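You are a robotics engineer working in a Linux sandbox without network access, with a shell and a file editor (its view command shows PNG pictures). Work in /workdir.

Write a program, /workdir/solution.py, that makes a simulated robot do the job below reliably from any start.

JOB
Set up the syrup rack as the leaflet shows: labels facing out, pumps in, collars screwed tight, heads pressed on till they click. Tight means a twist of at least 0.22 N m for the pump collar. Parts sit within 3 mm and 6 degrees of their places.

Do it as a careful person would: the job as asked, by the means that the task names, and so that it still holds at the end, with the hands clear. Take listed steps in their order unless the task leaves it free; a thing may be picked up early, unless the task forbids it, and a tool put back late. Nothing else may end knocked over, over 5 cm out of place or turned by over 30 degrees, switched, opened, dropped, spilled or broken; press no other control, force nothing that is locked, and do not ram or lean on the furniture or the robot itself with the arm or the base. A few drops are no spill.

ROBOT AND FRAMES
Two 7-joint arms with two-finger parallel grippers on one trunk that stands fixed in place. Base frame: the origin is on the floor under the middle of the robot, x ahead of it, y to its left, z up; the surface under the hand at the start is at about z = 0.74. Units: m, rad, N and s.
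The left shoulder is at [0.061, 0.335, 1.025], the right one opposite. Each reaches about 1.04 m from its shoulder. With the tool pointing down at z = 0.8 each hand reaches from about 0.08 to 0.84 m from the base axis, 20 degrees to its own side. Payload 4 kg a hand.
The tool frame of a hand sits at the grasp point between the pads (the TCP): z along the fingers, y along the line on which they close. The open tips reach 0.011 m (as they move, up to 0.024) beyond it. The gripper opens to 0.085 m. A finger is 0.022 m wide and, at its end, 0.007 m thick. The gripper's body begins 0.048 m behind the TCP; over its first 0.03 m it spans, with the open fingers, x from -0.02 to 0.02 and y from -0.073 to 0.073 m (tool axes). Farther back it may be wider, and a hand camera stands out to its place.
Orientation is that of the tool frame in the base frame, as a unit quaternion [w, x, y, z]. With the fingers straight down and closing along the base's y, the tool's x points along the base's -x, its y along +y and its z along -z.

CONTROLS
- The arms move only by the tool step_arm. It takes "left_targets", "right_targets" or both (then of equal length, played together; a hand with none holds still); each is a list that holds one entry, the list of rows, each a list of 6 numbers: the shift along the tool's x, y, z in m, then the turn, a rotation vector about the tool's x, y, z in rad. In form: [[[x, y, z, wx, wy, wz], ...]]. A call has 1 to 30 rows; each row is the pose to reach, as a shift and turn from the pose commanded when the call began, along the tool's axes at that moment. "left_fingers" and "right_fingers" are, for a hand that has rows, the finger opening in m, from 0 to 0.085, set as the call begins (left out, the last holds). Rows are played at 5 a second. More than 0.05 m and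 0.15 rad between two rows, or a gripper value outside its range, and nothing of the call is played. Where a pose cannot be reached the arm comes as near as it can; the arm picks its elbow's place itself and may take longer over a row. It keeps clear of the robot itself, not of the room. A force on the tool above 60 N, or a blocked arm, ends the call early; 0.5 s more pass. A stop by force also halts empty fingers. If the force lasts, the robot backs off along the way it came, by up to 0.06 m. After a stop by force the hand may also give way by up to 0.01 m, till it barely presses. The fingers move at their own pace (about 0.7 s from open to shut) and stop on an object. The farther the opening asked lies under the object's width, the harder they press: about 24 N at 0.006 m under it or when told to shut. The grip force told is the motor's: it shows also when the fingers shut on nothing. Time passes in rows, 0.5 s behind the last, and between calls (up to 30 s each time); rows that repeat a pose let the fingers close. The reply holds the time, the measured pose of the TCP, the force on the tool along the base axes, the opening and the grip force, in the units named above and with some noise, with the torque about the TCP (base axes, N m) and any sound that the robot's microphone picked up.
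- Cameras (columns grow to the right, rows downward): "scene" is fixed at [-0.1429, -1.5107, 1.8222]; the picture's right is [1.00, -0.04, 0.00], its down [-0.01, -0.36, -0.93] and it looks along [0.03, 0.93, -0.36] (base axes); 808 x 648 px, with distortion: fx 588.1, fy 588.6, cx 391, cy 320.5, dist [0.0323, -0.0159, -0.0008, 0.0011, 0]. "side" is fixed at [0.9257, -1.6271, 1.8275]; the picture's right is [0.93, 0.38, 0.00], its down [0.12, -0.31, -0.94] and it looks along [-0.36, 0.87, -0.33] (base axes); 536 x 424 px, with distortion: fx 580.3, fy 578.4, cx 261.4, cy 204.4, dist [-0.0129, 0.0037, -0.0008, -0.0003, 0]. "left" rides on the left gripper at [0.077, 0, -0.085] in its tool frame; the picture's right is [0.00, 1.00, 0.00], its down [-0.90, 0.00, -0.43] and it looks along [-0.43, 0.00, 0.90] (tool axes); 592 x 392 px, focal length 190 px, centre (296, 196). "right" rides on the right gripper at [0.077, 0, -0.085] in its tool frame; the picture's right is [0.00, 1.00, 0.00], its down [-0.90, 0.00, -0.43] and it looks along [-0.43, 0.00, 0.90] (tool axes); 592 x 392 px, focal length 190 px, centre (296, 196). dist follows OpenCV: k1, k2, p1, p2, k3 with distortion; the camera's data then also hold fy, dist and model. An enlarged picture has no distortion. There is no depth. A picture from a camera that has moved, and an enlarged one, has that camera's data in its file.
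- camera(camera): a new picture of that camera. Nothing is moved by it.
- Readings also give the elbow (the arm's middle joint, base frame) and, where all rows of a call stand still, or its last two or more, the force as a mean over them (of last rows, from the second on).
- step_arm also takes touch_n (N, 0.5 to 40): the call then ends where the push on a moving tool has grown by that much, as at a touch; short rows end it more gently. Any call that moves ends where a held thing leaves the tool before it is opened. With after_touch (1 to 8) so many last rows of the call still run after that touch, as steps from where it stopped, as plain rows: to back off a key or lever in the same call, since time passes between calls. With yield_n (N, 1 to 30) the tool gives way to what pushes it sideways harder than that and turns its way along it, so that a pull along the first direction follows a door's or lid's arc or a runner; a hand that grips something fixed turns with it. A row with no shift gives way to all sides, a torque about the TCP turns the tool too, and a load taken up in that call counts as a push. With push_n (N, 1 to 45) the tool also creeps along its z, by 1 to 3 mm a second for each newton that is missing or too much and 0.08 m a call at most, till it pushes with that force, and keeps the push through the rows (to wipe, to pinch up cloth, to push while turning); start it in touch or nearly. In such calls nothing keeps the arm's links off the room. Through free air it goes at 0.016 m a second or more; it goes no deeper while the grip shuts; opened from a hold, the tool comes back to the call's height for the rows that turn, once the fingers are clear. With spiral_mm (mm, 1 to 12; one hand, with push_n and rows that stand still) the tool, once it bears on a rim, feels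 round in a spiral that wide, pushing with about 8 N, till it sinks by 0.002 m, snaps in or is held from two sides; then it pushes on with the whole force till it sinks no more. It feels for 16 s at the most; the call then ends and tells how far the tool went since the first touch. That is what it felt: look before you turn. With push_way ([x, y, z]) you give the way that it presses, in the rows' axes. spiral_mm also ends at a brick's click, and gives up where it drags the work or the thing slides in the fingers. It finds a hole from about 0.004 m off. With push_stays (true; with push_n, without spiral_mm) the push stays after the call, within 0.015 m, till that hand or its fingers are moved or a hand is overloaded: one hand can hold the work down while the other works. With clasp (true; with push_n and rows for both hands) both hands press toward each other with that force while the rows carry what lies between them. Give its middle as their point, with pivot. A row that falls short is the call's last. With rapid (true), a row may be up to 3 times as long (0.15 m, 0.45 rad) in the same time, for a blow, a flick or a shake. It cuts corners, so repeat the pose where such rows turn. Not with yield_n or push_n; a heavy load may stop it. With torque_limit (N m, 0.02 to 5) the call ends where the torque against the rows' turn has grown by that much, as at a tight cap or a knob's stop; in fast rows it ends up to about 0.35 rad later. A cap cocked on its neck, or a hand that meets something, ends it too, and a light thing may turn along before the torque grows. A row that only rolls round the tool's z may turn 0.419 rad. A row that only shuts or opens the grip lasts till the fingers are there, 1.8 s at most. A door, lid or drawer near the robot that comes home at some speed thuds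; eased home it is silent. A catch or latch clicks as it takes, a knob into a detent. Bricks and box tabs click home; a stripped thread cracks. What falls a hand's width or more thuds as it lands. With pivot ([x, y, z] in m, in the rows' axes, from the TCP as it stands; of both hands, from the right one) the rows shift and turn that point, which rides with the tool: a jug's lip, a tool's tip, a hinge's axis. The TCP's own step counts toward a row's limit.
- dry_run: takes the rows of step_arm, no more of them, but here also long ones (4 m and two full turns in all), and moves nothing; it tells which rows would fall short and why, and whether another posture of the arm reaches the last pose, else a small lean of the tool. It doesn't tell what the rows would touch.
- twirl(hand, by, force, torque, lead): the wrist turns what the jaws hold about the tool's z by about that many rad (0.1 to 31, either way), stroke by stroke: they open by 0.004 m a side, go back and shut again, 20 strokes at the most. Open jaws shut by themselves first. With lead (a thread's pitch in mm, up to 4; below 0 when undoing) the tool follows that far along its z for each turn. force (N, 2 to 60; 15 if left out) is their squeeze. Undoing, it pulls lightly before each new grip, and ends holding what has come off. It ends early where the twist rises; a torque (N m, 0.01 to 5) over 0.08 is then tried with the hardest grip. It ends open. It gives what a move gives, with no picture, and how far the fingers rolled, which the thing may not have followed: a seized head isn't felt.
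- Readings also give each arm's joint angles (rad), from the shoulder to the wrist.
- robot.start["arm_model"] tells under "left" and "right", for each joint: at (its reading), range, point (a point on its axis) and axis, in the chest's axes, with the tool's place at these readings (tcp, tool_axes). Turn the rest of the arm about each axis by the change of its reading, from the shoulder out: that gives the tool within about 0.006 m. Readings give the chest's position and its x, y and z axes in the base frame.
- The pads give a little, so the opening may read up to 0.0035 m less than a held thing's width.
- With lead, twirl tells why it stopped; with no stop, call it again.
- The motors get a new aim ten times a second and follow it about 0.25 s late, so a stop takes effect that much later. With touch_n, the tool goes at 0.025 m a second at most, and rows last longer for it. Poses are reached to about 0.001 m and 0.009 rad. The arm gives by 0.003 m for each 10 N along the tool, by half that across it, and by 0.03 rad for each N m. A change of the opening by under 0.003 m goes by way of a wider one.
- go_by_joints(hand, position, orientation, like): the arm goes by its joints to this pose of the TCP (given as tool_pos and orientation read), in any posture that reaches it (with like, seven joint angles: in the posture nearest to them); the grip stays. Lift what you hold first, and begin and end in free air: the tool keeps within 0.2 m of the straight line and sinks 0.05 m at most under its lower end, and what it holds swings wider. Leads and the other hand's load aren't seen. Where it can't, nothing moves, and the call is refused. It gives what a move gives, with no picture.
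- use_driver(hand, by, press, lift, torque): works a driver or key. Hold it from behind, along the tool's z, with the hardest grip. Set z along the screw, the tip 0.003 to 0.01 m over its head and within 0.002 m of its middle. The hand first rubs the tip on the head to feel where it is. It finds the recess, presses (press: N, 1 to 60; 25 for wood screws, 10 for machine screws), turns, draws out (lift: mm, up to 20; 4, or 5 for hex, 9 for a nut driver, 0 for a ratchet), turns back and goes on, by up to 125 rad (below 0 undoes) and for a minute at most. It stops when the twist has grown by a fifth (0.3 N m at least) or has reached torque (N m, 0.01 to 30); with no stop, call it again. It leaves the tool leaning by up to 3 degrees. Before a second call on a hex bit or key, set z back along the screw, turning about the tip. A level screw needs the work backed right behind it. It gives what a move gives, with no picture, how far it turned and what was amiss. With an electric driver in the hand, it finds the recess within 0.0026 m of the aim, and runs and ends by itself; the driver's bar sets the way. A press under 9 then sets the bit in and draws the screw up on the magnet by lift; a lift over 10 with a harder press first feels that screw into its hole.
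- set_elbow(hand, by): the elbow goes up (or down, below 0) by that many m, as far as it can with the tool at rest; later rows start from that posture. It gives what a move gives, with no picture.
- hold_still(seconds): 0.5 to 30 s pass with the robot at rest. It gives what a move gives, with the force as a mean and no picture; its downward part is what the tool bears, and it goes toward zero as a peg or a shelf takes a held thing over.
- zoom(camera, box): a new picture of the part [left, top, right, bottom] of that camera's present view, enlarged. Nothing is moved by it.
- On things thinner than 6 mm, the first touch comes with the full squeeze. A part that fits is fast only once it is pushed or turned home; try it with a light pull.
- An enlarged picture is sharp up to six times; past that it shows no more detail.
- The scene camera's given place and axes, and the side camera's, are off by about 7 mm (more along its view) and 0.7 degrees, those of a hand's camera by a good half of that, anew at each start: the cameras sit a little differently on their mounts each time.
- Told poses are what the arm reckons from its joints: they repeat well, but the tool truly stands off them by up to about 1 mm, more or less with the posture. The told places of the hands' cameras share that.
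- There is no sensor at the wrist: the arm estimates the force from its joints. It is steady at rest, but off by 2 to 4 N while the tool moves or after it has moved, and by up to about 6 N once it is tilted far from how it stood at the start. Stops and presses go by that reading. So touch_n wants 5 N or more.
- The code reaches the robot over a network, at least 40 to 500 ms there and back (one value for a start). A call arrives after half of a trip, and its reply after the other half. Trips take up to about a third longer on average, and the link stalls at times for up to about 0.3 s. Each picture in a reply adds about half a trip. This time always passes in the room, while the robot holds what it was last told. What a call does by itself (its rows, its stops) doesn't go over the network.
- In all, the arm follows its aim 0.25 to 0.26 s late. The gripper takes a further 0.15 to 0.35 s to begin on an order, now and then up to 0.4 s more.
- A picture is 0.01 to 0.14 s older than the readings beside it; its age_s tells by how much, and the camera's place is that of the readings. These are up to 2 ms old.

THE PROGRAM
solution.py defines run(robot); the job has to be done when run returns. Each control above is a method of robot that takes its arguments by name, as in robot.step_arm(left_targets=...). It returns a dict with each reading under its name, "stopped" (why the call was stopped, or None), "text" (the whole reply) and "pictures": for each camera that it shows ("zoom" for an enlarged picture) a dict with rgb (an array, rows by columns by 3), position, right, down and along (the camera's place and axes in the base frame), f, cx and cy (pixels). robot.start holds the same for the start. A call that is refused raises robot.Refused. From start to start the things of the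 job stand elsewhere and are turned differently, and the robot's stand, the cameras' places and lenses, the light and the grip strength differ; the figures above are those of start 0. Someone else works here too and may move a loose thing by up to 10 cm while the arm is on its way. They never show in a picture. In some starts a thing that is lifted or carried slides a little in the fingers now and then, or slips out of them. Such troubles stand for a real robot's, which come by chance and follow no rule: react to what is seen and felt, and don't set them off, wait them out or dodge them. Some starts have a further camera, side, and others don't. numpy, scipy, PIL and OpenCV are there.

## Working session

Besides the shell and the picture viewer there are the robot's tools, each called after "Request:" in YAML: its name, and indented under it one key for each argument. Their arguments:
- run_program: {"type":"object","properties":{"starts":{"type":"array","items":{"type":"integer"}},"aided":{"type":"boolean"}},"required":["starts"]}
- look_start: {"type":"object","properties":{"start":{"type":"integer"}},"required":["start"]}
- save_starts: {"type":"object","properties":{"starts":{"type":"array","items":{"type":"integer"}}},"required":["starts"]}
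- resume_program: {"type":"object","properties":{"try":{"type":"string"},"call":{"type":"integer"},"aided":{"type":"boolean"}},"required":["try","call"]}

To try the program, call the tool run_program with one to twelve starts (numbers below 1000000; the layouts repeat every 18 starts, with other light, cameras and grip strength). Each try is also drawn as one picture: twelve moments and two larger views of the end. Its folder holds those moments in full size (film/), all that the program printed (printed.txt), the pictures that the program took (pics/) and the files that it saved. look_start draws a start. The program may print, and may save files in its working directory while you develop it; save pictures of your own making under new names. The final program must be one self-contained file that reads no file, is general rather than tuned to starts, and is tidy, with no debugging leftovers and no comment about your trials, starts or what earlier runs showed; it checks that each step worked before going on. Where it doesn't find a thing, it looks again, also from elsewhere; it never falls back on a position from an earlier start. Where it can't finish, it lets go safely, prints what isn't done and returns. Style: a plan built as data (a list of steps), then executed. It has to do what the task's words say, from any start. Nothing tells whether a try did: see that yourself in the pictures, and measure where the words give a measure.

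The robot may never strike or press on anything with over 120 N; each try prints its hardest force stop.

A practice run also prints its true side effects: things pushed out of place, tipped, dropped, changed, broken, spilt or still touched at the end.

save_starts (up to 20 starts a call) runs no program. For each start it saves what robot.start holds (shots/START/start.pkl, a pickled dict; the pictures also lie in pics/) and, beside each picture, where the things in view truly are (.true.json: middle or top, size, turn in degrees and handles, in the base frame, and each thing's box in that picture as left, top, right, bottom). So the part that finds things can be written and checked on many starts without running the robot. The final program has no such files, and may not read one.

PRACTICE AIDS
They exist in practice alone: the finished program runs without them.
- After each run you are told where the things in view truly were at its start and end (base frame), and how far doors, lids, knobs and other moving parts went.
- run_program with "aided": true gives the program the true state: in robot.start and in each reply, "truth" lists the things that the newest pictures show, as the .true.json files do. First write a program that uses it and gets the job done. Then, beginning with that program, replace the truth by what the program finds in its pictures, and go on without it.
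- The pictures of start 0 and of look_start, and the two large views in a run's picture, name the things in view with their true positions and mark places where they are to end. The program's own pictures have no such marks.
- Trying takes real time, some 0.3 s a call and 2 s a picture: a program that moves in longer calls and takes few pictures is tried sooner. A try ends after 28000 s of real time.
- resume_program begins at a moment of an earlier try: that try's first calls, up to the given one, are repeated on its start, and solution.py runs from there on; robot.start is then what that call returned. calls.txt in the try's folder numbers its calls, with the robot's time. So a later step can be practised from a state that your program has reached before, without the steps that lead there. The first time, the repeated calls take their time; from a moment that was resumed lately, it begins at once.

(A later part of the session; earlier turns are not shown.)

```bash
cd /workdir && cat src/80_job.py; cat x/dbg.py x/drops.py x/state.py x/spyrun.py dbg.sh lg.sh
```

```text
# ---------------------------------------------------------------------------- the job

FLAVOURS = ("caramel", "banana", "cherry", "mint")      # as the leaflet shows them, from the left
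THREAD_PITCH, THREAD_TURNS, TIGHT = 0.003, 2.05, 0.22
SNAP_TRAVEL = 0.005


@dataclass(frozen=True)
class Step:
    """One part to be brought to its seat: an offset in the rack, or in the part of that pocket it goes onto."""
    part: str
    pocket: int
    onto: str
    offset: tuple
    flavour: str = None
    finish: str = None

    def __str__(self):
        return f"{self.part} of the {FLAVOURS[self.pocket]} syrup"


PLAN = [
    *(Step("bottle", i, "rack", (0, y, POCKET_FLOOR), FLAVOURS[i]) for i, y in enumerate(POCKET_YS)),
    *(Step("stem", i, "bottle", (0, 0, NECK_TOP)) for i in range(PART_COUNT)),
    *(Step("collar", i, "stem", (0, 0, -0.0065), finish="screw_tight") for i in range(PART_COUNT)),
    *(Step("head", i, "stem", (0, 0, STEM_TOP - 0.005), finish="press_home") for i in range(PART_COUNT)),
    *(Step("tag", i, "rack", (SLOT_X, y, SLOT_FLOOR), FLAVOURS[i]) for i, y in enumerate(POCKET_YS)),
]


class Fitter(Handler):
    """Carries out the steps of the plan."""

    def base(self, step):
        return self.scene.fixtures.get("rack") if step.onto == "rack" else self.scene.seated.get((step.onto, step.pocket))

    def seat(self, step):
        base = self.base(step)
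        under = base.frame if base else self.seat(next(s for s in PLAN if (s.part, s.pocket) == (step.onto, step.pocket)))
        return pose(apply(under, step.offset), self.scene.fixtures["rack"].frame[:3, :3])

    @contextmanager
    def attempt(self, step):
        try:
            yield
        except Setback as setback:
            print(f"{step}: {setback}")
            self.recover()

    def make_room(self, step):
        """Moves out beforehand any part for the step that the bottles in the rack would shut in."""
        kind, scene = KINDS[step.part], self.scene
        later = [*scene.fixtures.values(), *scene.zones, *(Thing(BOTTLE, self.seat(s)) for s in PLAN if s.part == "bottle")]
        for _ in range(6):
            with self.attempt(step):
                self.find_missing()
                shut_in = [part for part in scene.loose(kind) if all(
                    holding_costs(arm, kind, part.frame, *grasps(kind, part.posture, cramped), later).min() == np.inf
                    for cramped in (False, True) for arm in self.rig.arms)]
                leg = self.choose_leg(shut_in, self.seat(step), direct=False)
                if leg is None:
                    return
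                getattr(self, leg.act)(leg)

    def carry_out(self, step):
        """Tells whether the step got done."""
        kind, scene = KINDS[step.part], self.scene
        for _ in range(12 if self.base(step) else 0):
            with self.attempt(step):
                if (step.part, step.pocket) not in scene.seated:
                    self.find_missing()
                    self.search(lambda: scene.loose(kind, step.flavour))
                    leg = self.choose_leg(scene.loose(kind, step.flavour), self.seat(step))
                    if leg is None:
                        break
                    if leg.act != "seat":
                        getattr(self, leg.act)(leg)
                        continue
                    self.take(leg)
                    self.insert(step, leg)
                if step.finish:
                    getattr(self, step.finish)(leg.arm, leg.part)
                self.confirm(leg.arm, leg.part)
                return True
        return False

    def choose_leg(self, parts, seat, direct=True):
        """The next move of one of the parts toward the seat, fallen ones first; None if none can be got at."""
        for part in parts:
            if part.shape is BOTTLE and part.posture == STANDING:
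                self.find_label(part)
        best = None
        for worst_posture in (0.8, 0.1) if parts else ():
            for arm in self.rig.arms:
                if posture_cost(arm.joints) > worst_posture:
                    self.untangle(arm)
            legs = filter(None, [next_leg(self.rig.arms, part, seat, self.scene, direct) for part in parts])
            best = min(legs, key=lambda leg: leg.cost - 15 * (leg.part.posture != STANDING), default=None)
            if best and best.cost < 9:
                break
        return best

    def drawn_back(self, tool, mouth, margin):
        """The tool pose drawn back, as far as there is room, until the load leaves the mouth of its seat in view."""
        eye, ahead = apply(tool, CAMERA[:3, 3]), unit(tool[:3, 0] * [1, 1, 0])
        rays = apply(tool @ self.load.held, self.load.part.shape.corners) - eye
        hidden = eye + rays * (mouth[2] - eye[2]) / rays[:, 2:]
        tools = shifted(tool, -ahead * np.linspace(0, ((hidden - mouth) @ ahead).max() + margin, 8)[:, None])
        room = clearance(tools, self.balls(self.load.arm), self.obstacles())
        return tools[np.cumprod(room >= min(room[0], 0.004)).sum() - 1]

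    def insert(self, step, leg):
        """Sights the seat with the part in hand, and lowers the part onto it."""
        arm, part, kind, base = leg.arm, leg.part, leg.part.kind, self.base(step)
        spin, above = inverse(self.seat(step)) @ leg.target, UP * (kind.depth + ABOVE_SEAT)
        span, spread = (0.13, ON_TABLE * [1, 1, 1, 1, 1, 0.2]) if base.shape is RACK else (0.035, ON_TABLE * 0.8)
        for attempt in range(3):
            mouth = apply(base.frame, [*step.offset[:2], base.shape.corners[:, 2].max()])
            over = shifted(self.seat(step) @ spin @ inverse(self.load.held), above)
            self.travel(arm, self.drawn_back(over, mouth, 0.018 + 0.015 * attempt))
            self.measure_load()
            if not self.remeasure(arm, base, mouth, span, spread):
                continue
            goal = self.seat(step) @ spin @ inverse(self.load.held)
            if arm.tool[2, 3] < goal[2, 3] + above[2] - 0.004:
                arm.go(shifted(arm.aim, UP * (goal[2, 3] + above[2] - arm.tool[2, 3])), speed=0.4)
            stop = arm.settle(shifted(goal, above - UP * 0.002))
            self.check_load()
            unless_stopped(stop)
            short = self.lower(goal)
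            on_rim = abs(short - kind.depth) < 0.0035 and attempt < 2 and not step.finish
            if -0.004 < short < SLIDE and not on_rim:
                part.frame = self.seat(step) @ spin
                self.scene.seated[step.part, step.pocket], self.load = part, None
                return
            arm.go(shifted(goal, above), speed=0.4)
            self.check_load()
        raise Setback(f"the {kind.name} does not go in")

    def confirm(self, arm, part):
        """Lets go and sees from the front that the part sits in its place, and that a label faces out."""
        expected, front = part.frame, -self.scene.fixtures["rack"].frame[:3, 0]
        self.let_go(arm, opening(part.kind))
        over = arm.aim
        for back in (0.12, 0.07, 0.16, 0.0) if part.shape is BOTTLE else (0.05, 0.09, 0.0):
            stops = self.way_to(arm, shifted(over, front * back))
            if stops:
                arm.go(*stops, rest=1)
            there = self.remeasure(arm, part, part.grip, 0.05, ON_TABLE * 0.8)
            off = inverse(expected) @ part.frame
            if there and length(off[:3, 3]) < 0.003 and abs(yaw_of(off)) < np.radians(5.5) and (
                    part.shape is not BOTTLE or self.scene.label_in_front(arm, part) is not False):
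                return
            part.frame = expected
        self.lose(part, "does not sit in its place")

    def screw_tight(self, arm, collar):
        """Turns a collar down stroke by stroke, swinging the leaning hand about its axis, until it holds the twist."""
        kind, things = collar.kind, self.scene.obstacles(collar)
        seat, lean = pose(collar.position), lean_of(arm.aim)
        low, high = HEADINGS[list(sweep(access(arm, seat @ grasp(kind, HEADINGS, lean), opening(kind), things, 0)))]
        loose, turned = kind.width + 0.009, 0.0

        def swing(to, row, screwing=False):
            begin = np.arctan2(arm.aim[1, 0], arm.aim[0, 0])
            headings = np.linspace(begin, to, int(abs(to - begin) / row) + 2)[1:]
            turns = np.minimum((turned + screwing * (begin - headings)) / (2 * np.pi), THREAD_TURNS)
            return list(shifted(seat @ grasp(kind, headings, lean), -UP * THREAD_PITCH * turns[:, None])), begin - to

        def reach_back(to):
            arm.set_fingers(loose)
            unless_stopped(arm.play(swing(to, 2.8 * ROW_TURN)[0], rapid=True))

        def twist_along(headings):
            readings = []
            for heading in headings:
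                rows = swing(heading, ROW_TURN)[0]
                unless_stopped(arm.play(rows + rows[-1:] * 3))
                readings.append((arm.reading("torque")[2], arm.gap))
            return np.transpose(readings)

        def twist_held():
            """The twist at which the pads slide over the ribs, against the same swing with open fingers."""
            headings = (low + high) / 2 + np.radians(np.arange(20, -21, -4.5))
            reach_back(headings[0] + 0.1)
            idle = np.interp(range(len(headings)), range(0, len(headings), 3), twist_along(headings[::3])[0])
            unless_stopped(arm.play(swing(headings[0], ROW_TURN)[0]))
            arm.set_fingers(0.0)
            twists, gaps = twist_along(headings[1:])
            return np.convolve(twists - idle[1:], [0.5, 0.5], "valid").max() if np.ptp(gaps) > 0.0005 else 0.0

        if length(arm.aim[:3, 3] - collar.grip) > 0.04:
            around = swing(high, np.pi)[0][-1]
            self.travel(arm, shifted(around, UP * HOVER), loose)
            arm.feel_down(around, 12)
        while turned < 2 * np.pi * (THREAD_TURNS + 1.5):
            reach_back(high)
            arm.set_fingers(0.0)
            gap, (rows, stroke) = arm.gap, swing(low, ROW_TURN, screwing=True)
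            unless_stopped(arm.play(rows))
            turned += stroke
            slid = abs(arm.gap - gap) > 0.0003 and turned > 2 * np.pi
            if (slid or turned > 2 * np.pi * THREAD_TURNS) and twist_held() >= TIGHT:
                collar.frame = shifted(collar.frame, -UP * THREAD_PITCH * THREAD_TURNS)
                return
        raise Setback("the collar does not come tight")

    def push_down(self, arm, force):
        """Presses down with that force; tells whether something clicked."""
        self.rig.sounds.clear()
        arm.play([arm.aim] * 8, push_n=force, push_way=(-arm.aim[2, :3]).tolist())
        return any(word in sound for sound in self.rig.sounds for word in ("snap", "click"))

    def press_home(self, arm, head):
        """Presses a head on till it clicks: first in the grip, then with the shut fingers on its top."""
        clicked = any("snap" in sound for sound in self.rig.sounds[-2:])
        if not clicked and abs(arm.gap - head.kind.width) < 0.003:
            clicked = self.push_down(arm, 21)
        if not clicked:
            axes = arm.aim[:3, :3]
            self.let_go(arm, opening(head.kind))
            arm.set_fingers(0.0)
            on_top = pose(apply(head.frame, UP * 0.024) - axes @ [-0.011, 0, finger_tip(0.0)], axes)
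            unless_stopped(arm.settle(shifted(on_top, UP * 0.006)))
            arm.go(shifted(arm.aim, -UP * 0.014), speed=0.1, touch_n=8)
            clicked = self.push_down(arm, 26) or self.push_down(arm, 36)
            clicked = clicked or arm.tool[2, 3] < on_top[2, 3] - 0.7 * SNAP_TRAVEL
            arm.go(shifted(on_top, UP * 0.008), speed=0.4)
        if not clicked:
            raise Setback("the head does not click")
        head.frame = shifted(head.frame, -UP * SNAP_TRAVEL)


def run(robot):
    fitter = Fitter(robot)
    fitter.get_bearings()
    for step in PLAN:
        if step.finish and step.pocket == 0 and "rack" in fitter.scene.fixtures:
            fitter.make_room(step)
    undone = [step for step in PLAN if not fitter.carry_out(step)]
    for arm in fitter.rig.arms:
        with suppress(Setback):
            fitter.park(arm)
    print("Not done: " + ", ".join(map(str, undone)) if undone else "The rack is set up.")
import pickle,time
np.set_printoptions(precision=4,suppress=True,linewidth=160)
class Spy:
    """logs every call and saves every picture"""
    def __init__(s,robot): s.r=robot; s.start=robot.start; s.Refused=robot.Refused; s.n=0; s.rig=None; s.truth=robot.start.get('truth'); s.f=open('log.txt','w'); s.t0=time.time()
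    def note(s,*a): print('   ',*a,file=s.f,flush=True)
    def __getattr__(s,name):
        def call(**k):
            r=getattr(s.r,name)(**k); s.n+=1
            if r.get('truth'): s.truth=r['truth']
            if name in('camera','zoom'):
                p=list(r['pictures'].values())[0]; a=[a for a in s.rig.arms if a.name==k['camera']] if s.rig else None
                if a: pickle.dump((p,a[0].mount,a[0].gap,r.get('truth'),a[0].gains),open('p%03d.pkl'%s.n,'wb'))
                print(s.n,name,k['camera'],round(p['f']/189.6,1),file=s.f,flush=True)
            elif 'clock' in r:
                hs=[h for h in('left','right') if h+'_targets' in k or k.get('hand')==h] or ['left','right']
                o={a:(len(b[0]) if 'targets' in a else np.round(b,4).tolist() if not isinstance(b,(str,bool)) else b) for a,b in k.items()}
                ex=[l for l in r['text'].split('\n') if not l.startswith(('left_','right_','chest','clock')) and 'joints allow' not in l]
                print(s.n,'t=%.1f/%d/%d'%(r['clock'],time.time()-s.t0,time.process_time()),name[:4],' '.join(f'{a.replace("left_","L").replace("right_","R").replace("targets","")}={b}' for a,b in o.items()),'|',*[f"{r[h+'_tool_pos']} F{r[h+'_ft_force']} T{r[h+'_torque']} g{r[h+'_finger_gap']}/{r[h+'_grasp_force']} q{np.round(r[h+'_joint angles'],1).tolist()}".replace(', ',',') for h in hs],*[e.replace('the force on the tool changed by as much as was asked; the commanded pose now lies on the row\'s line, as far along as the tool got','TOUCH') for e in ex],file=s.f,flush=True)
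            return r
        return call
def T(x,y,z,az,t): return pose([x,y,z],leaning(np.radians(az),np.radians(t)))
def d6(a,b): return np.r_[(a-b)[:3,3]*1e3,np.degrees(turn_of(a[:3,:3]@b[:3,:3].T))].round(2)
_fm=Handler.find_missing
def carry_drop(f,step):
    i=PLAN.index(step); rng=np.random.default_rng(int(abs(f.rig.arms[0].mount[0])*1e8)+i); spy=f.rig.robot; sc=f.scene
    if i==3: return False
    if i in(0,1,2,4,5,8,12,16):
        sc.last_seen=None; return _carry_plain(f,step)
    for step in [step]+[PLAN[3]]*(i==19):
      for _ in range(3):
        with f.attempt(step):
            sc.last_seen=None; kind=KINDS[step.part]; leg=f.choose_leg(sc.loose(kind,step.flavour),f.seat(step))
            if leg is None: break
            if leg.act!='seat': getattr(f,leg.act)(leg); continue
            f.take(leg); a=leg.arm
            stops=f.way_to(a,shifted(leg.target@leg.hold,UP*(kind.depth+ABOVE_SEAT)-[.03,0,0])) or [shifted(a.aim,UP*.05)]
            rows=a.path([a.aim,*stops],.8); k=int(rng.uniform(.25,1)*max(len(rows)-3,1))
            if k: a.play(rows[:k])
            if kind.shape is BOTTLE or i in(10,14,18):
                g=turned_about(shifted(a.aim,UP*.02),a.aim[:3,3],a.aim[:3,1]*-.6); a.go(g); a.set_fingers(kind.width+.02)
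            else: a.play(rows[k:k+4],kind.width+.02)
            spy.note('DROP',nm(leg.part),at(a.tool)); f.let_go(a,None); leg.part.frame=a.tool; sc.forget(leg.part); break
    if i==19:
        rack=sc.fixtures['rack'].position[:2]
        for j,d in enumerate([(-.2,.2),(-.25,0.),(-.18,-.2)]):
            with suppress(Setback):
                a=f.look_down_on(rack+d); whole=a.picture()
                tiles=[spy.r.zoom(camera=a.name,box=[x,y,x+222,y+147])['pictures']['zoom'] for y in(0,122,245) for x in(0,185,370)]; spy.n+=9
                pickle.dump((whole,tiles,a.mount,a.gap,a.gains,spy.truth),open(f'L{j}.pkl','wb'))
        dump_state(f,'end00.pkl',spy.n); spy.note('END call',spy.n); raise KeyboardInterrupt
    return False
_carry_plain=Fitter.carry_out; Fitter.carry_out=carry_drop
_p=print
def print(*a,**k):
    if k: _p(*a,**k)
import pickle,io,copy
def _table():
    t={k:v for k,v in globals().items() if isinstance(v,(Shape,type))}; t.update({'K_'+k:v for k,v in KINDS.items()}); return t
def dump_state(f,path,calls=0):
    names={id(v):k for k,v in _table().items()}
    class P(pickle.Pickler):
        def persistent_id(s,o): return names.get(id(o))
    sc=copy.copy(f.scene); sc.overviews=[]
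    for v in f.scene.overviews:
        v=copy.copy(v); v.__dict__.pop('slopes',None); v.rgb=v.rgb.round().astype(np.uint8); sc.overviews.append(v)
    P(open(path,'wb')).dump(dict(scene=sc,arms=[(a.mount,a.aim,a.joints) for a in f.rig.arms],calls=calls,gains=[a.gains for a in f.rig.arms],pictures={k:f.rig.robot.start['pictures'][k] for k in('left','right')}))
def load_state(path):
    t=_table()
    class U(pickle.Unpickler):
        def persistent_load(s,k): return t[k]
    d=U(open(path,'rb')).load()
    for v in d['scene'].overviews: v.rgb=v.rgb.astype(np.float32)
    fresh=Scene(); fresh.__dict__.update(d['scene'].__dict__); d['scene']=fresh
    return d
def nm(t): return (t.flavour[:3]+'.' if t.flavour else '')+next((k.lower() for k,v in _table().items() if v is t.shape),'?')
def at(f): return '(%.4f %.4f %.4f y%.0f t%.1f)'%(*f[:3,3],np.degrees(yaw_of(f)),np.degrees(tilt_of(f)))
def leg_text(l):
    if not l: return 'None'
    h=lambda t:np.degrees(np.arctan2(t[1,0],t[0,0]))
    return '%s %s cost %.1f lean %.0f take %.0f put %.0f %s'%(nm(l.part),l.arm.name[0],l.cost,np.degrees(lean_of(l.hold)),h(l.part.frame@l.hold),h(l.target@l.hold),'' if l.act=='seat' else 'sway %.0f '%np.degrees(np.arcsin((l.part.frame@l.hold)[2,1]))+l.act.upper()+at(l.part.frame)+at(l.target))
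_run=run
def run(robot):
    spy=Spy(robot); N=spy.note; st=load_state(RESUME) if RESUME else None
    if st: spy.n=st['calls']; spy.start=dict(spy.start,pictures=st['pictures'])
    def hook(cls,name,fn):
        old=getattr(cls,name); setattr(cls,name,lambda *a,**k:fn(old,*a,**k))
    def bearings(old,f):
        spy.rig=f.rig
        if st:
            f.scene=st['scene']
            for a,(m,aim,_) in zip(f.rig.arms,st['arms']): a.mount,a.aim=m,aim
            for a,g in zip(f.rig.arms,st.get('gains',[])): a.gains=g
        else: old(f)
        N('SCENE',*[nm(t)+at(t.frame)+(str(t.label_votes) if t.label_votes is not None else '') for t in f.scene.screens()])
    def carry(old,f,step):
        i=PLAN.index(step)
        if st and i<int(RESUME[-6:-4]) and not hasattr(f,'_going'): return True
        f._going=True
        dump_state(f,'s%02d.pkl'%i,spy.n); N('STEP',i,step,'call',spy.n)
        if i>=STOP: raise KeyboardInterrupt
        return old(f,step)
    def take(old,f,leg,*a): N('LEG',leg_text(leg)); return old(f,leg,*a)
    def setback(old,s,*a): N('SETBACK',*a); return old(s,*a)
    def logged(old,*a,**k):
        del fits[:]; r=old(*a,**k); N(old.__name__,r,*fits[-3:]); return r
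    fits=[]; _fit=fit
    def fit2(shape,guess,*a,**k):
        r=_fit(shape,guess,*a,**k); fits.append('%s %.2f %s'%(nm(Thing(shape,guess)),r[1],d6(r[0],guess).round(1).tolist())); return r
    globals()['fit']=fit2
    hook(Handler,'get_bearings',bearings); hook(Fitter,'carry_out',carry); hook(Handler,'approach',take); hook(Setback,'__init__',setback)
    for c,n in((Handler,'remeasure'),(Handler,'measure_load'),(Scene,'find_fixture'),(Scene,'read_label')): hook(c,n,logged)
    try: _run(spy)
    except KeyboardInterrupt: pass
#!/bin/bash
# dbg.sh STOP [resume state file] [extra files]
cd /workdir; echo "STOP=${1:-99}; RESUME=$([ -n "$2" ] && echo "'/workdir/$2'" || echo None)" > x/cfg.py
shift; shift; ./build.sh x/cfg.py x/dbg.py x/state.py x/spyrun.py "$@"
#!/bin/bash
# lg.sh run from to : log between two patterns, short
sed -n "/$2/,/$3/p" runs/$1/log.txt | sed -E 's/ T\[[^]]*\]//g; s/ q\[[^]]*\]//g; s/t=([0-9]+)\.[0-9]\/[0-9]+\/[0-9]+ step/t\1/; s/stopped in row ([0-9]+) \([a-z]+ hand\):/@\1/; s/, /,/g; s/-0\.0([],])/0\1/g; s/0\.0([],])/0\1/g' | grep -v " zoom \| camera " | cut -c1-${4:-200}
```

```bash
cd /workdir && cat summ.py; for r in 27 19 21; do echo "== $r"; grep -E "STEP|LEG|SETBACK|DROP|END" runs/018_start$r/log.txt | cut -c1-190; done
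```

```text
import sys,re
for d in sys.argv[1:]:
    out=[];step='';prev=''
    for l in open(d+'/log.txt'):
        if l[0]!=' ': n=l.split()[0]
        if l.startswith('    STEP'): step=l.split()[1]
        if 'SETBACK' in l:
            m=re.sub(r'the |stopped in row \d+ ','',l.strip()[8:])[:44].replace('is not where it was seen','gone').replace('slipped out of fingers','SLIP').replace('does not sit in its place','unseated').replace('does not go in','noin')
            if out and out[-1][0]==step and out[-1][2]==m: out[-1][3]+=1
            else: out.append([step,n,m,1])
    print(d.split('/')[-1],'; '.join(f"s{a}@{b} {c}"+(f' x{k}' if k>1 else '') for a,b,c,k in out))
== 27
    LEG collar r cost 24.3 lean 6 take 23 put 23 sway 34 DRAG(0.7811 -0.2523 0.7400 y0 t0.0)(0.7639 -0.2107 0.7400 y0 t0.0)
    STEP 0 bottle of the caramel syrup call 47
    LEG car.bottle l cost 2.1 lean 24 take -67 put 40 
    STEP 1 bottle of the banana syrup call 68
    LEG ban.bottle l cost 1.0 lean 30 take -40 put -10 
    STEP 2 bottle of the cherry syrup call 87
    LEG che.bottle l cost 2.0 lean 30 take 75 put -60 
    STEP 3 bottle of the mint syrup call 108
    STEP 4 stem of the caramel syrup call 108
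    LEG stem l cost 0.7 lean 42 take -30 put -30 
    STEP 5 stem of the banana syrup call 127
    LEG stem r cost 0.8 lean 42 take 30 put 30 
    STEP 6 stem of the cherry syrup call 146
    LEG stem r cost 0.7 lean 36 take 20 put 20 
    DROP stem (0.7191 -0.0487 1.0549 y-161 t144.2)
    STEP 7 stem of the mint syrup call 158
    LEG stem r cost 0.8 lean 36 take 20 put 20 
    DROP stem (0.7083 -0.1690 1.0528 y-161 t144.1)
    STEP 8 collar of the caramel syrup call 170
    LEG collar l cost 4.0 lean 32 take -10 put -10 
    STEP 9 collar of the banana syrup call 231
    LEG collar l cost 5.6 lean 38 take -70 put -40 
    DROP collar (0.6864 0.0896 0.9166 y131 t142.0)
    STEP 10 collar of the cherry syrup call 243
    LEG collar r cost 5.8 lean 32 take -20 put -10 
    DROP collar (0.5255 -0.0309 0.8638 y164 t177.5)
    STEP 11 collar of the mint syrup call 257
    LEG collar r cost 9.1 lean 22 take -70 put -30 
    DROP collar (0.7351 -0.1564 0.9163 y138 t158.1)
    STEP 12 head of the caramel syrup call 272
    LEG head l cost 1.7 lean 30 take -67 put 30 
    STEP 13 head of the banana syrup call 291
    LEG head l cost 1.6 lean 30 take -87 put 20 
    SETBACK the head is blocked
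    LEG head r cost 2.1 lean 30 take 110 put 10 
    DROP head (0.6686 -0.0093 0.8933 y-126 t150.0)
    STEP 14 head of the cherry syrup call 310
    LEG head r cost 16.3 lean 40 take 61 put 61 sway -10 DRAG(0.6632 -0.0559 0.7400 y80 t0.0)(0.6314 -0.0240 0.7400 y80 t0.0)
    LEG head r cost 1.2 lean 30 take 80 put -0 
    SETBACK the head is not where it was seen
    STEP 15 head of the mint syrup call 320
    STEP 16 tag of the caramel syrup call 320
    LEG car.tag r cost 3.4 lean 48 take -0 put -0 
    SETBACK the tag does not sit in its place
    STEP 17 tag of the banana syrup call 438
    LEG ban.tag r cost 6.0 lean 43 take -0 put -0 
    DROP ban.tag (0.6581 0.0458 0.8281 y179 t137.1)
    STEP 18 tag of the cherry syrup call 450
    LEG che.tag l cost 3.0 lean 43 take -0 put -0 
    DROP che.tag (0.5357 -0.0880 0.8622 y180 t171.7)
    STEP 19 tag of the mint syrup call 464
    LEG min.tag l cost 3.2 lean 43 take -0 put -0 
    SETBACK the head is not where it was seen
    LEG min.tag l cost 3.5 lean 43 take -0 put -0 
    DROP min.tag (0.6580 -0.1348 0.8290 y180 t136.9)
    LEG min.bottle l cost 2.4 lean 36 take -106 put -10 
    DROP min.bottle (0.6234 0.0245 0.9667 y134 t178.3)
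    END call 531
== 19
    STEP 0 bottle of the caramel syrup call 28
    LEG car.bottle l cost 1.4 lean 30 take 54 put -50 
    STEP 1 bottle of the banana syrup call 48
    LEG ban.bottle l cost 0.7 lean 30 take 42 put -10 
    STEP 2 bottle of the cherry syrup call 67
    LEG che.bottle l cost 0.5 lean 30 take 21 put -20 
    STEP 3 bottle of the mint syrup call 86
    STEP 4 stem of the caramel syrup call 86
    LEG stem l cost 0.8 lean 42 take -30 put -30 
    STEP 5 stem of the banana syrup call 103
    LEG stem l cost 0.7 lean 42 take -40 put -30 
    STEP 6 stem of the cherry syrup call 122
    LEG stem l cost 0.6 lean 42 take -30 put -30 
    DROP stem (0.7194 0.0078 1.0546 y150 t138.1)
    STEP 7 stem of the mint syrup call 134
    LEG stem r cost 0.8 lean 36 take 10 put 10 
    DROP stem (0.7198 -0.0867 1.0546 y-170 t144.0)
    STEP 8 collar of the caramel syrup call 147
    LEG collar l cost 4.4 lean 27 take -0 put -10 
    STEP 9 collar of the banana syrup call 206
    LEG collar l cost 5.1 lean 27 take -40 put -40 
    DROP collar (0.6717 0.0271 0.9024 y141 t152.9)
    STEP 10 collar of the cherry syrup call 218
    LEG collar r cost 5.2 lean 38 take 30 put 30 
    DROP collar (0.6264 0.1974 0.8611 y-148 t170.0)
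    STEP 11 collar of the mint syrup call 232
    LEG collar r cost 4.8 lean 32 take -40 put 0 
    DROP collar (0.6343 -0.1118 0.9020 y164 t148.0)
    STEP 12 head of the caramel syrup call 245
    LEG head l cost 1.7 lean 30 take -89 put 0 
    STEP 13 head of the banana syrup call 266
    LEG head l cost 1.7 lean 30 take -4 put -30 
    DROP head (0.6586 -0.0180 0.9163 y156 t149.9)
    STEP 14 head of the cherry syrup call 278
    LEG head r cost 2.5 lean 30 take -69 put 30 
    DROP head (0.5958 -0.2189 0.9106 y123 t175.4)
    STEP 15 head of the mint syrup call 292
    LEG head r cost 12.3 lean 8 take 34 put 92 sway 17 STAGE(0.8370 -0.3032 0.7400 y-118 t0.0)(0.6200 -0.0100 0.7400 y-60 t0.0)
    SETBACK something is under the head
    LEG head r cost 11.9 lean 8 take 38 put 92 sway 17 STAGE(0.8395 -0.3053 0.7400 y-114 t0.0)(0.6200 -0.0100 0.7400 y-60 t0.0)
    SETBACK something is under the head
    LEG head r cost 11.8 lean 8 take 40 put 92 sway 17 STAGE(0.8406 -0.3058 0.7400 y-113 t0.0)(0.6200 -0.0100 0.7400 y-60 t0.0)
    SETBACK something is under the head
    STEP 16 tag of the caramel syrup call 363
    LEG car.tag l cost 10.1 lean -24 take 0 put 50 sway -0 STAGE(0.5350 0.0415 0.7440 y0 t0.0)(0.6400 0.3900 0.7400 y50 t0.0)
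    LEG car.tag r cost 1.3 lean 48 take 50 put 0 
    SETBACK the tag is not where it was seen
    STEP 17 tag of the banana syrup call 460
    LEG ban.tag r cost 4.5 lean 48 take 0 put 0 
    DROP ban.tag (0.6568 0.0950 0.8272 y-180 t132.0)
    STEP 18 tag of the cherry syrup call 473
    LEG che.tag r cost 3.0 lean 43 take 0 put 0 
    DROP che.tag (0.5374 -0.0365 0.8319 y178 t171.4)
    STEP 19 tag of the mint syrup call 485
    LEG min.tag l cost 10.8 lean 16 take 0 put -10 sway -0 STAGE(0.5349 0.1195 0.7440 y0 t0.0)(0.5600 -0.2300 0.7400 y-10 t0.0)
    LEG min.tag l cost 1.0 lean 43 take -10 put 0 
    DROP min.tag (0.6583 -0.0844 0.8771 y180 t137.1)
    LEG min.bottle l cost 1.4 lean 30 take -83 put -10 
    DROP min.bottle (0.5659 0.0083 0.9402 y130 t175.7)
    END call 562
== 21
    STEP 0 bottle of the caramel syrup call 38
    LEG car.bottle l cost 1.0 lean 24 take -29 put 30 
    STEP 1 bottle of the banana syrup call 57
    LEG ban.bottle l cost 1.5 lean 42 take -10 put -40 
    SETBACK the bottle slipped out of the fingers
    LEG ban.bottle l cost 1.4 lean 42 take -11 put -40 
    SETBACK the bottle does not go in
    LEG ban.bottle l cost 1.3 lean 42 take -8 put -40 
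    STEP 2 bottle of the cherry syrup call 131
    LEG che.bottle l cost 6.7 lean 30 take -25 put -0 sway -0 STAGE(0.7169 0.4599 0.7400 y-145 t0.0)(0.5800 -0.2100 0.7400 y-120 t0.0)
    SETBACK the bottle slipped out of the fingers
    STEP 3 bottle of the mint syrup call 206
    STEP 4 stem of the caramel syrup call 206
    LEG stem r cost 1.0 lean 42 take 40 put 40 
    STEP 5 stem of the banana syrup call 225
    LEG stem r cost 0.8 lean 36 take 20 put 20 
    STEP 6 stem of the cherry syrup call 244
    LEG stem r cost 0.9 lean 36 take -10 put 10 
    DROP stem (0.7199 0.0032 1.0551 y-171 t144.2)
    STEP 7 stem of the mint syrup call 256
    LEG stem r cost 0.8 lean 36 take 30 put 30 
    DROP stem (0.7088 -0.1212 1.0543 y-150 t144.0)
    STEP 8 collar of the caramel syrup call 268
    LEG collar l cost 4.1 lean 27 take -10 put -10 
    STEP 9 collar of the banana syrup call 327
    LEG collar l cost 5.0 lean 32 take -50 put -50 
    DROP collar (0.7146 0.1308 0.9492 y130 t148.4)
    STEP 10 collar of the cherry syrup call 339
    LEG collar r cost 5.3 lean 38 take 50 put 30 
    DROP collar (0.6313 0.2541 0.9212 y-136 t159.9)
    STEP 11 collar of the mint syrup call 353
    LEG collar r cost 4.7 lean 27 take -20 put -10 
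    DROP collar (0.6670 -0.0817 0.9284 y167 t153.1)
    STEP 12 head of the caramel syrup call 366
    LEG head l cost 1.5 lean 24 take -9 put -10 
    STEP 13 head of the banana syrup call 387
    LEG head l cost 7.2 lean 30 take -34 put 20 sway -0 STAGE(0.5509 -0.2797 0.7400 y166 t0.0)(0.5000 -0.2100 0.7400 y-140 t0.0)
    LEG head l cost 2.0 lean 30 take -120 put 20 
    DROP head (0.6524 -0.0030 0.9136 y155 t150.1)
    STEP 14 head of the cherry syrup call 415
    LEG head r cost 12.8 lean 13 take 46 put 20 sway -0 STAGE(0.8113 -0.2070 0.7400 y16 t0.0)(0.5400 -0.1700 0.7400 y-10 t0.0)
    SETBACK the head is blocked
    STEP 15 head of the mint syrup call 424
    STEP 16 tag of the caramel syrup call 424
    LEG car.tag r cost 16.2 lean 13 take 26 put 26 sway -20 DRAG(0.5367 0.0401 0.7440 y-0 t0.0)(0.6014 0.0669 0.7440 y-0 t0.0)
    LEG car.tag r cost 16.0 lean 6 take 29 put 29 sway -10 DRAG(0.6005 0.0662 0.7440 y-0 t0.0)(0.6421 0.0490 0.7440 y-0 t0.0)
    SETBACK the tag is not where it was seen
    STEP 17 tag of the banana syrup call 534
    LEG ban.tag l cost 15.8 lean 6 take -9 put -9 sway 10 DRAG(0.5368 0.1961 0.7440 y-0 t0.0)(0.5545 0.2138 0.7440 y-0 t0.0)
    LEG ban.tag l cost 15.6 lean 6 take 1 put 1 sway 10 DRAG(0.5531 0.2140 0.7440 y-0 t0.0)(0.5799 0.2786 0.7440 y-0 t0.0)
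    SETBACK the tag is not where it was seen
    STEP 18 tag of the cherry syrup call 545
    LEG che.tag l cost 2.8 lean 43 take -0 put -0 
    SETBACK the tag was not gripped
    STEP 19 tag of the mint syrup call 553
    LEG min.tag l cost 2.9 lean 43 take -0 put -0 
    DROP min.tag (0.6389 -0.0569 0.8262 y180 t136.8)
    LEG min.bottle l cost 0.7 lean 30 take -31 put -10 
    DROP min.bottle (0.6733 0.0978 0.9670 y155 t175.8)
    END call 612
```

```bash
cd /workdir && ./lg.sh 018_start27 "STEP 16" "SETBACK" 230; echo; ./lg.sh 018_start19 "STEP 15" "SETBACK" 200 | head -30;  ./lg.sh 018_start19 "STEP 16" "SETBACK" 200
```

```text
    STEP 16 tag of the caramel syrup call 320
    LEG car.tag r cost 3.4 lean 48 take -0 put -0 
321 t560 R=12 Rfingers=0.055 | [0.5234,-0.0077,0.8403] F[-0.2,-2.0,1.0] g0.0552/0.0
    remeasure True tag 0.66 [4.2,-0.6,0,0,0,0.2] tag 0.69 [0,-1.0,0,0,0,0]
324 t562 R=2 | [0.5283,-0.0091,0.8148] F[-1.1,-1.4,1.6] g0.0552/0.0
325 t565 touch_n=12 R=5 | [0.5284,-0.0089,0.7851] F[-0.4,0.7,2.9] g0.0552/0.0
326 t566 R=1 Rfingers=0.0 | [0.5283,-0.009,0.785] F[-1.1,0.4,2.0] g0.044/43.5
    remeasure True tag 0.88 [-0.1,0.5,0,0,0,0]
328 t568 R=3 | [0.5284,-0.0087,0.8148] F[-1.3,-1.2,0.4] g0.044/43.4
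329 t571 R=7 | [0.6543,0.1346,0.8277] F[-3.3,-1.7,2.3] g0.044/43.8
    measure_load None tag 0.62 [1.0,0,0.4,0,-0.1,0] tag 0.74 [12.3,-0.2,6.1,-0.1,-18.4,0] tag 0.69 [0,-1.0,0.1,0,0,0]
    remeasure True rack 0.85 [0.3,0.1,0,0,0,0]
332 t573 R=3 | [0.6881,0.1344,0.8243] F[-3.4,-0.9,-0.7] g0.044/43.6
333 t574 R=2 | [0.6867,0.1347,0.8253] F[-3.1,-1.8,0.9] g0.044/43.6
334 t575 R=2 | [0.6877,0.1344,0.8248] F[-3.3,-2.2,1.7] g0.044/43.0
335 t577 touch_n=8 R=4 | [0.6889,0.1353,0.8141] F[-0.7,-0.1,2.6] g0.044/43.4 @4 TOUCH
336 t579 touch_n=8 R=3 | [0.6891,0.1351,0.814] F[-0.3,0.9,2.6] g0.044/43.2 @3 TOUCH
337 t580 R=1 | [0.6858,0.1338,0.8258] F[-0.6,-1.5,-1.0] g0.044/44.0
338 t581 R=3 | [0.6392,0.1344,0.8279] F[0,-0.7,2.6] g0.044/43.1
    measure_load None tag 0.62 [0.9,-0.1,0.4,0,0,0] tag 0.63 [0.2,-0.1,2.6,0,0.6,0] tag 0.68 [-0.3,-0.6,0.4,0,0.4,0]
    remeasure True rack 0.92 [0,-0.1,0,0,0,0]
341 t584 R=4 | [0.6877,0.1342,0.8243] F[-1.2,-1.0,1.3] g0.044/43.7
342 t585 R=2 | [0.6875,0.1344,0.8245] F[-1.3,-0.9,1.5] g0.044/43.8
343 t587 touch_n=8 R=4 | [0.688,0.1352,0.8141] F[0.7,-1.1,3.6] g0.044/43.0 @4 TOUCH
344 t588 touch_n=8 R=3 | [0.688,0.1354,0.8141] F[-0.1,-3.0,2.8] g0.044/42.9 @3 TOUCH
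345 t589 R=1 | [0.6874,0.1335,0.8267] F[-0.7,-0.9,1.6] g0.044/42.9
346 t591 R=3 | [0.6244,0.1347,0.8279] F[-0.9,-0.5,2.0] g0.044/43.2
    measure_load None tag 0.65 [0.8,0.1,0.6,0,0.2,0] tag 0.75 [12.2,-0.2,6.7,0,-18.3,0] tag 0.67 [0,-0.7,-0.1,0,0,0]
    remeasure True rack 0.88 [0,0.3,0,0,0,0]
349 t594 R=5 | [0.6884,0.1343,0.8239] F[-2.1,0.2,2.2] g0.044/43.3
350 t595 R=2 | [0.6875,0.1354,0.8253] F[-1.0,-0.7,1.5] g0.044/43.1
351 t596 R=2 | [0.6873,0.1343,0.8251] F[-1.4,-0.6,1.8] g0.044/43.5
352 t598 touch_n=8 R=4 | [0.6879,0.1343,0.8146] F[-0.9,-1.8,3.3] g0.044/44.0 @4 TOUCH
353 t599 touch_n=8 R=3 | [0.6889,0.1343,0.8143] F[0.3,-1.7,3.6] g0.044/43.4 @3 TOUCH
354 t601 R=1 Rfingers=0.055 | [0.6871,0.1349,0.8143] F[-1.5,-2.8,2.0] g0.0549/0.0
355 t602 R=3 | [0.6881,0.1348,0.8692] F[-1.7,-2.1,1.7] g0.0549/0.1
356 t603 R=3 | [0.6377,0.1342,0.869] F[-0.6,-1.2,0.5] g0.0549/0.0
    remeasure False tag 0.39 [6.5,1.9,0,0,0,0.6] tag 0.40 [0.1,-3.1,0,0,0,-0.1]
358 t605 R=2 | [0.5977,0.1348,0.8691] F[-0.4,-1.4,2.1] g0.0549/0.1
    remeasure False tag 0.39 [2.6,0.2,0,0,0,0.4] tag 0.41 [0,1.6,0,0,0,0]
360 t607 R=3 | [0.6883,0.1336,0.8689] F[-1.6,-1.0,0.9] g0.0549/0.0
    remeasure False tag 0.42 [-2.6,-0.6,0,0,0,0.5] tag 0.42 [0,0,0,0,0,0]
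    SETBACK the tag does not sit in its place

    STEP 15 head of the mint syrup call 292
293 t=461.1/1055/12 go_b hand=left position=[0.36,0.57,1.1] orientation=[-0.037,0.958,0.2446,0.1448] like=[0,0,0,1.8,0,0.9,0] | [0.3598,0.5702,1.1002] F[-0.4,-0.2,-1.6] g0.05/0.0
    LEG head r cost 12.3 lean 8 take 34 put 92 sway 17 STAGE(0.8370 -0.3032 0.7400 y-118 t0.0)(0.6200 -0.0100 0.7400 y-60 t0.0)
294 t465 R=16 Rfingers=0.041 | [0.8337,-0.3006,0.8296] F[0.2,-1.4,0.1] g0.0411/0.0
    remeasure True head 0.98 [0.8,-0.6,0,0,0,2.6]
297 t467 R=2 | [0.8339,-0.3026,0.8049] F[1.8,0.3,0.9] g0.0411/0.0
298 t469 touch_n=12 R=5 | [0.8338,-0.3019,0.7749] F[2.3,-0.3,1.0] g0.0411/0.0
299 t470 R=1 Rfingers=0.0 | [0.8337,-0.3019,0.7765] F[2.2,-1.6,0.3] g0.0314/31.8
    remeasure True head 0.89 [1.6,-1.6,0,0,0,1.5]
301 t471 R=3 | [0.8344,-0.3024,0.8054] F[0.6,0.7,-1.3] g0.0314/32.2
302 t476 R=19 | [0.6135,-0.0136,0.8065] F[0.6,0.9,-0.4] g0.0314/32.0
    measure_load None head 0.91 [-0.1,-1.2,-1.4,0.3,0,0.1]
304 t477 R=2 | [0.6134,-0.012,0.8035] F[1.3,-0.8,-0.1] g0.0314/31.6
305 t479 R=2 | [0.6147,-0.0129,0.8039] F[0.5,0,-0.3] g0.0311/31.9
306 t480 R=2 | [0.6135,-0.0132,0.8041] F[0.6,0.8,-0.5] g0.0311/31.7
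307 t481 touch_n=8 R=5 | [0.6137,-0.0127,0.7969] F[2.1,-0.1,1.9] g0.0311/31.7 @3 TOUCH
308 t483 touch_n=8 R=4 | [0.614,-0.0128,0.7968] F[1.1,0.3,0.1] g0.0311/32.1 @2 TOUCH
309 t484 R=1 | [0.6135,-0.0128,0.8062] F[2.6,-1.2,-0.4] g0.0311/31.5
    SETBACK something is under the head
    STEP 16 tag of the caramel syrup call 363
    LEG car.tag l cost 10.1 lean -24 take 0 put 50 sway -0 STAGE(0.5350 0.0415 0.7440 y0 t0.0)(0.6400 0.3900 0.7400 y50 t0.0)
364 t569 R=16 | [0.3595,-0.5693,1.0995] F[0.8,0.1,0.3] g0.0407/0.0
365 t573 L=15 Lfingers=0.055 | [0.5405,0.0412,0.8418] F[-0.5,0.2,-1.2] g0.0551/0.1
    remeasure True tag 0.63 [-3.8,0.5,0,0,0,0] tag 0.63 [0,0.3,0,0,0,0]
368 t575 L=2 | [0.5367,0.0429,0.8167] F[-0.8,0.8,0.2] g0.0551/0.2
369 t577 touch_n=12 L=5 | [0.5366,0.0424,0.7869] F[0.3,0.8,0.4] g0.0548/0.1
370 t579 L=1 Lfingers=0.0 | [0.5366,0.0423,0.7873] F[-0.7,0.8,-1.0] g0.0444/31.4
    remeasure True tag 0.71 [-0.8,0.1,0,0,0,-2.0] tag 0.69 [0,0.1,0,0,0,-0.3]
372 t581 L=3 | [0.5372,0.0426,0.8171] F[-1.6,0.5,-1.6] g0.0444/31.1
373 t585 L=18 | [0.6444,0.3949,0.8135] F[-1.1,1.6,0.1] g0.044/31.3
    measure_load None tag 0.80 [2.1,1.4,0.7,0.9,-0.7,0]
375 t586 L=2 | [0.6446,0.395,0.8102] F[0.2,1.8,1.0] g0.044/31.5
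376 t588 L=2 | [0.6435,0.3951,0.8105] F[0.9,2.1,0] g0.044/31.9
377 t589 L=2 | [0.6434,0.3938,0.8105] F[0.3,1.5,-0.7] g0.044/31.4
378 t591 touch_n=8 L=5 | [0.6437,0.3938,0.783] F[-0.1,0.6,2.0] g0.044/31.3 @5 TOUCH
379 t592 L=1 Lfingers=0.055 | [0.6436,0.3938,0.7828] F[-0.4,0.7,1.4] g0.0548/0.0
380 t594 L=3 | [0.644,0.394,0.8383] F[0.9,-0.1,1.2] g0.0548/0.0
    LEG car.tag r cost 1.3 lean 48 take 50 put 0 
381 t597 L=11 | [0.3593,0.5701,1.0996] F[0.5,0.7,-2.1] g0.0548/0.0
382 t602 R=24 Rfingers=0.055 | [0.6306,0.3838,0.8346] F[-0.8,-0.6,-0.2] g0.0548/0.1
    remeasure False tag 0.37 [4.2,-2.6,0,0,0,3.3] tag 0.39 [-0.5,0.4,0,0,0,0]
    SETBACK the tag is not where it was seen
```

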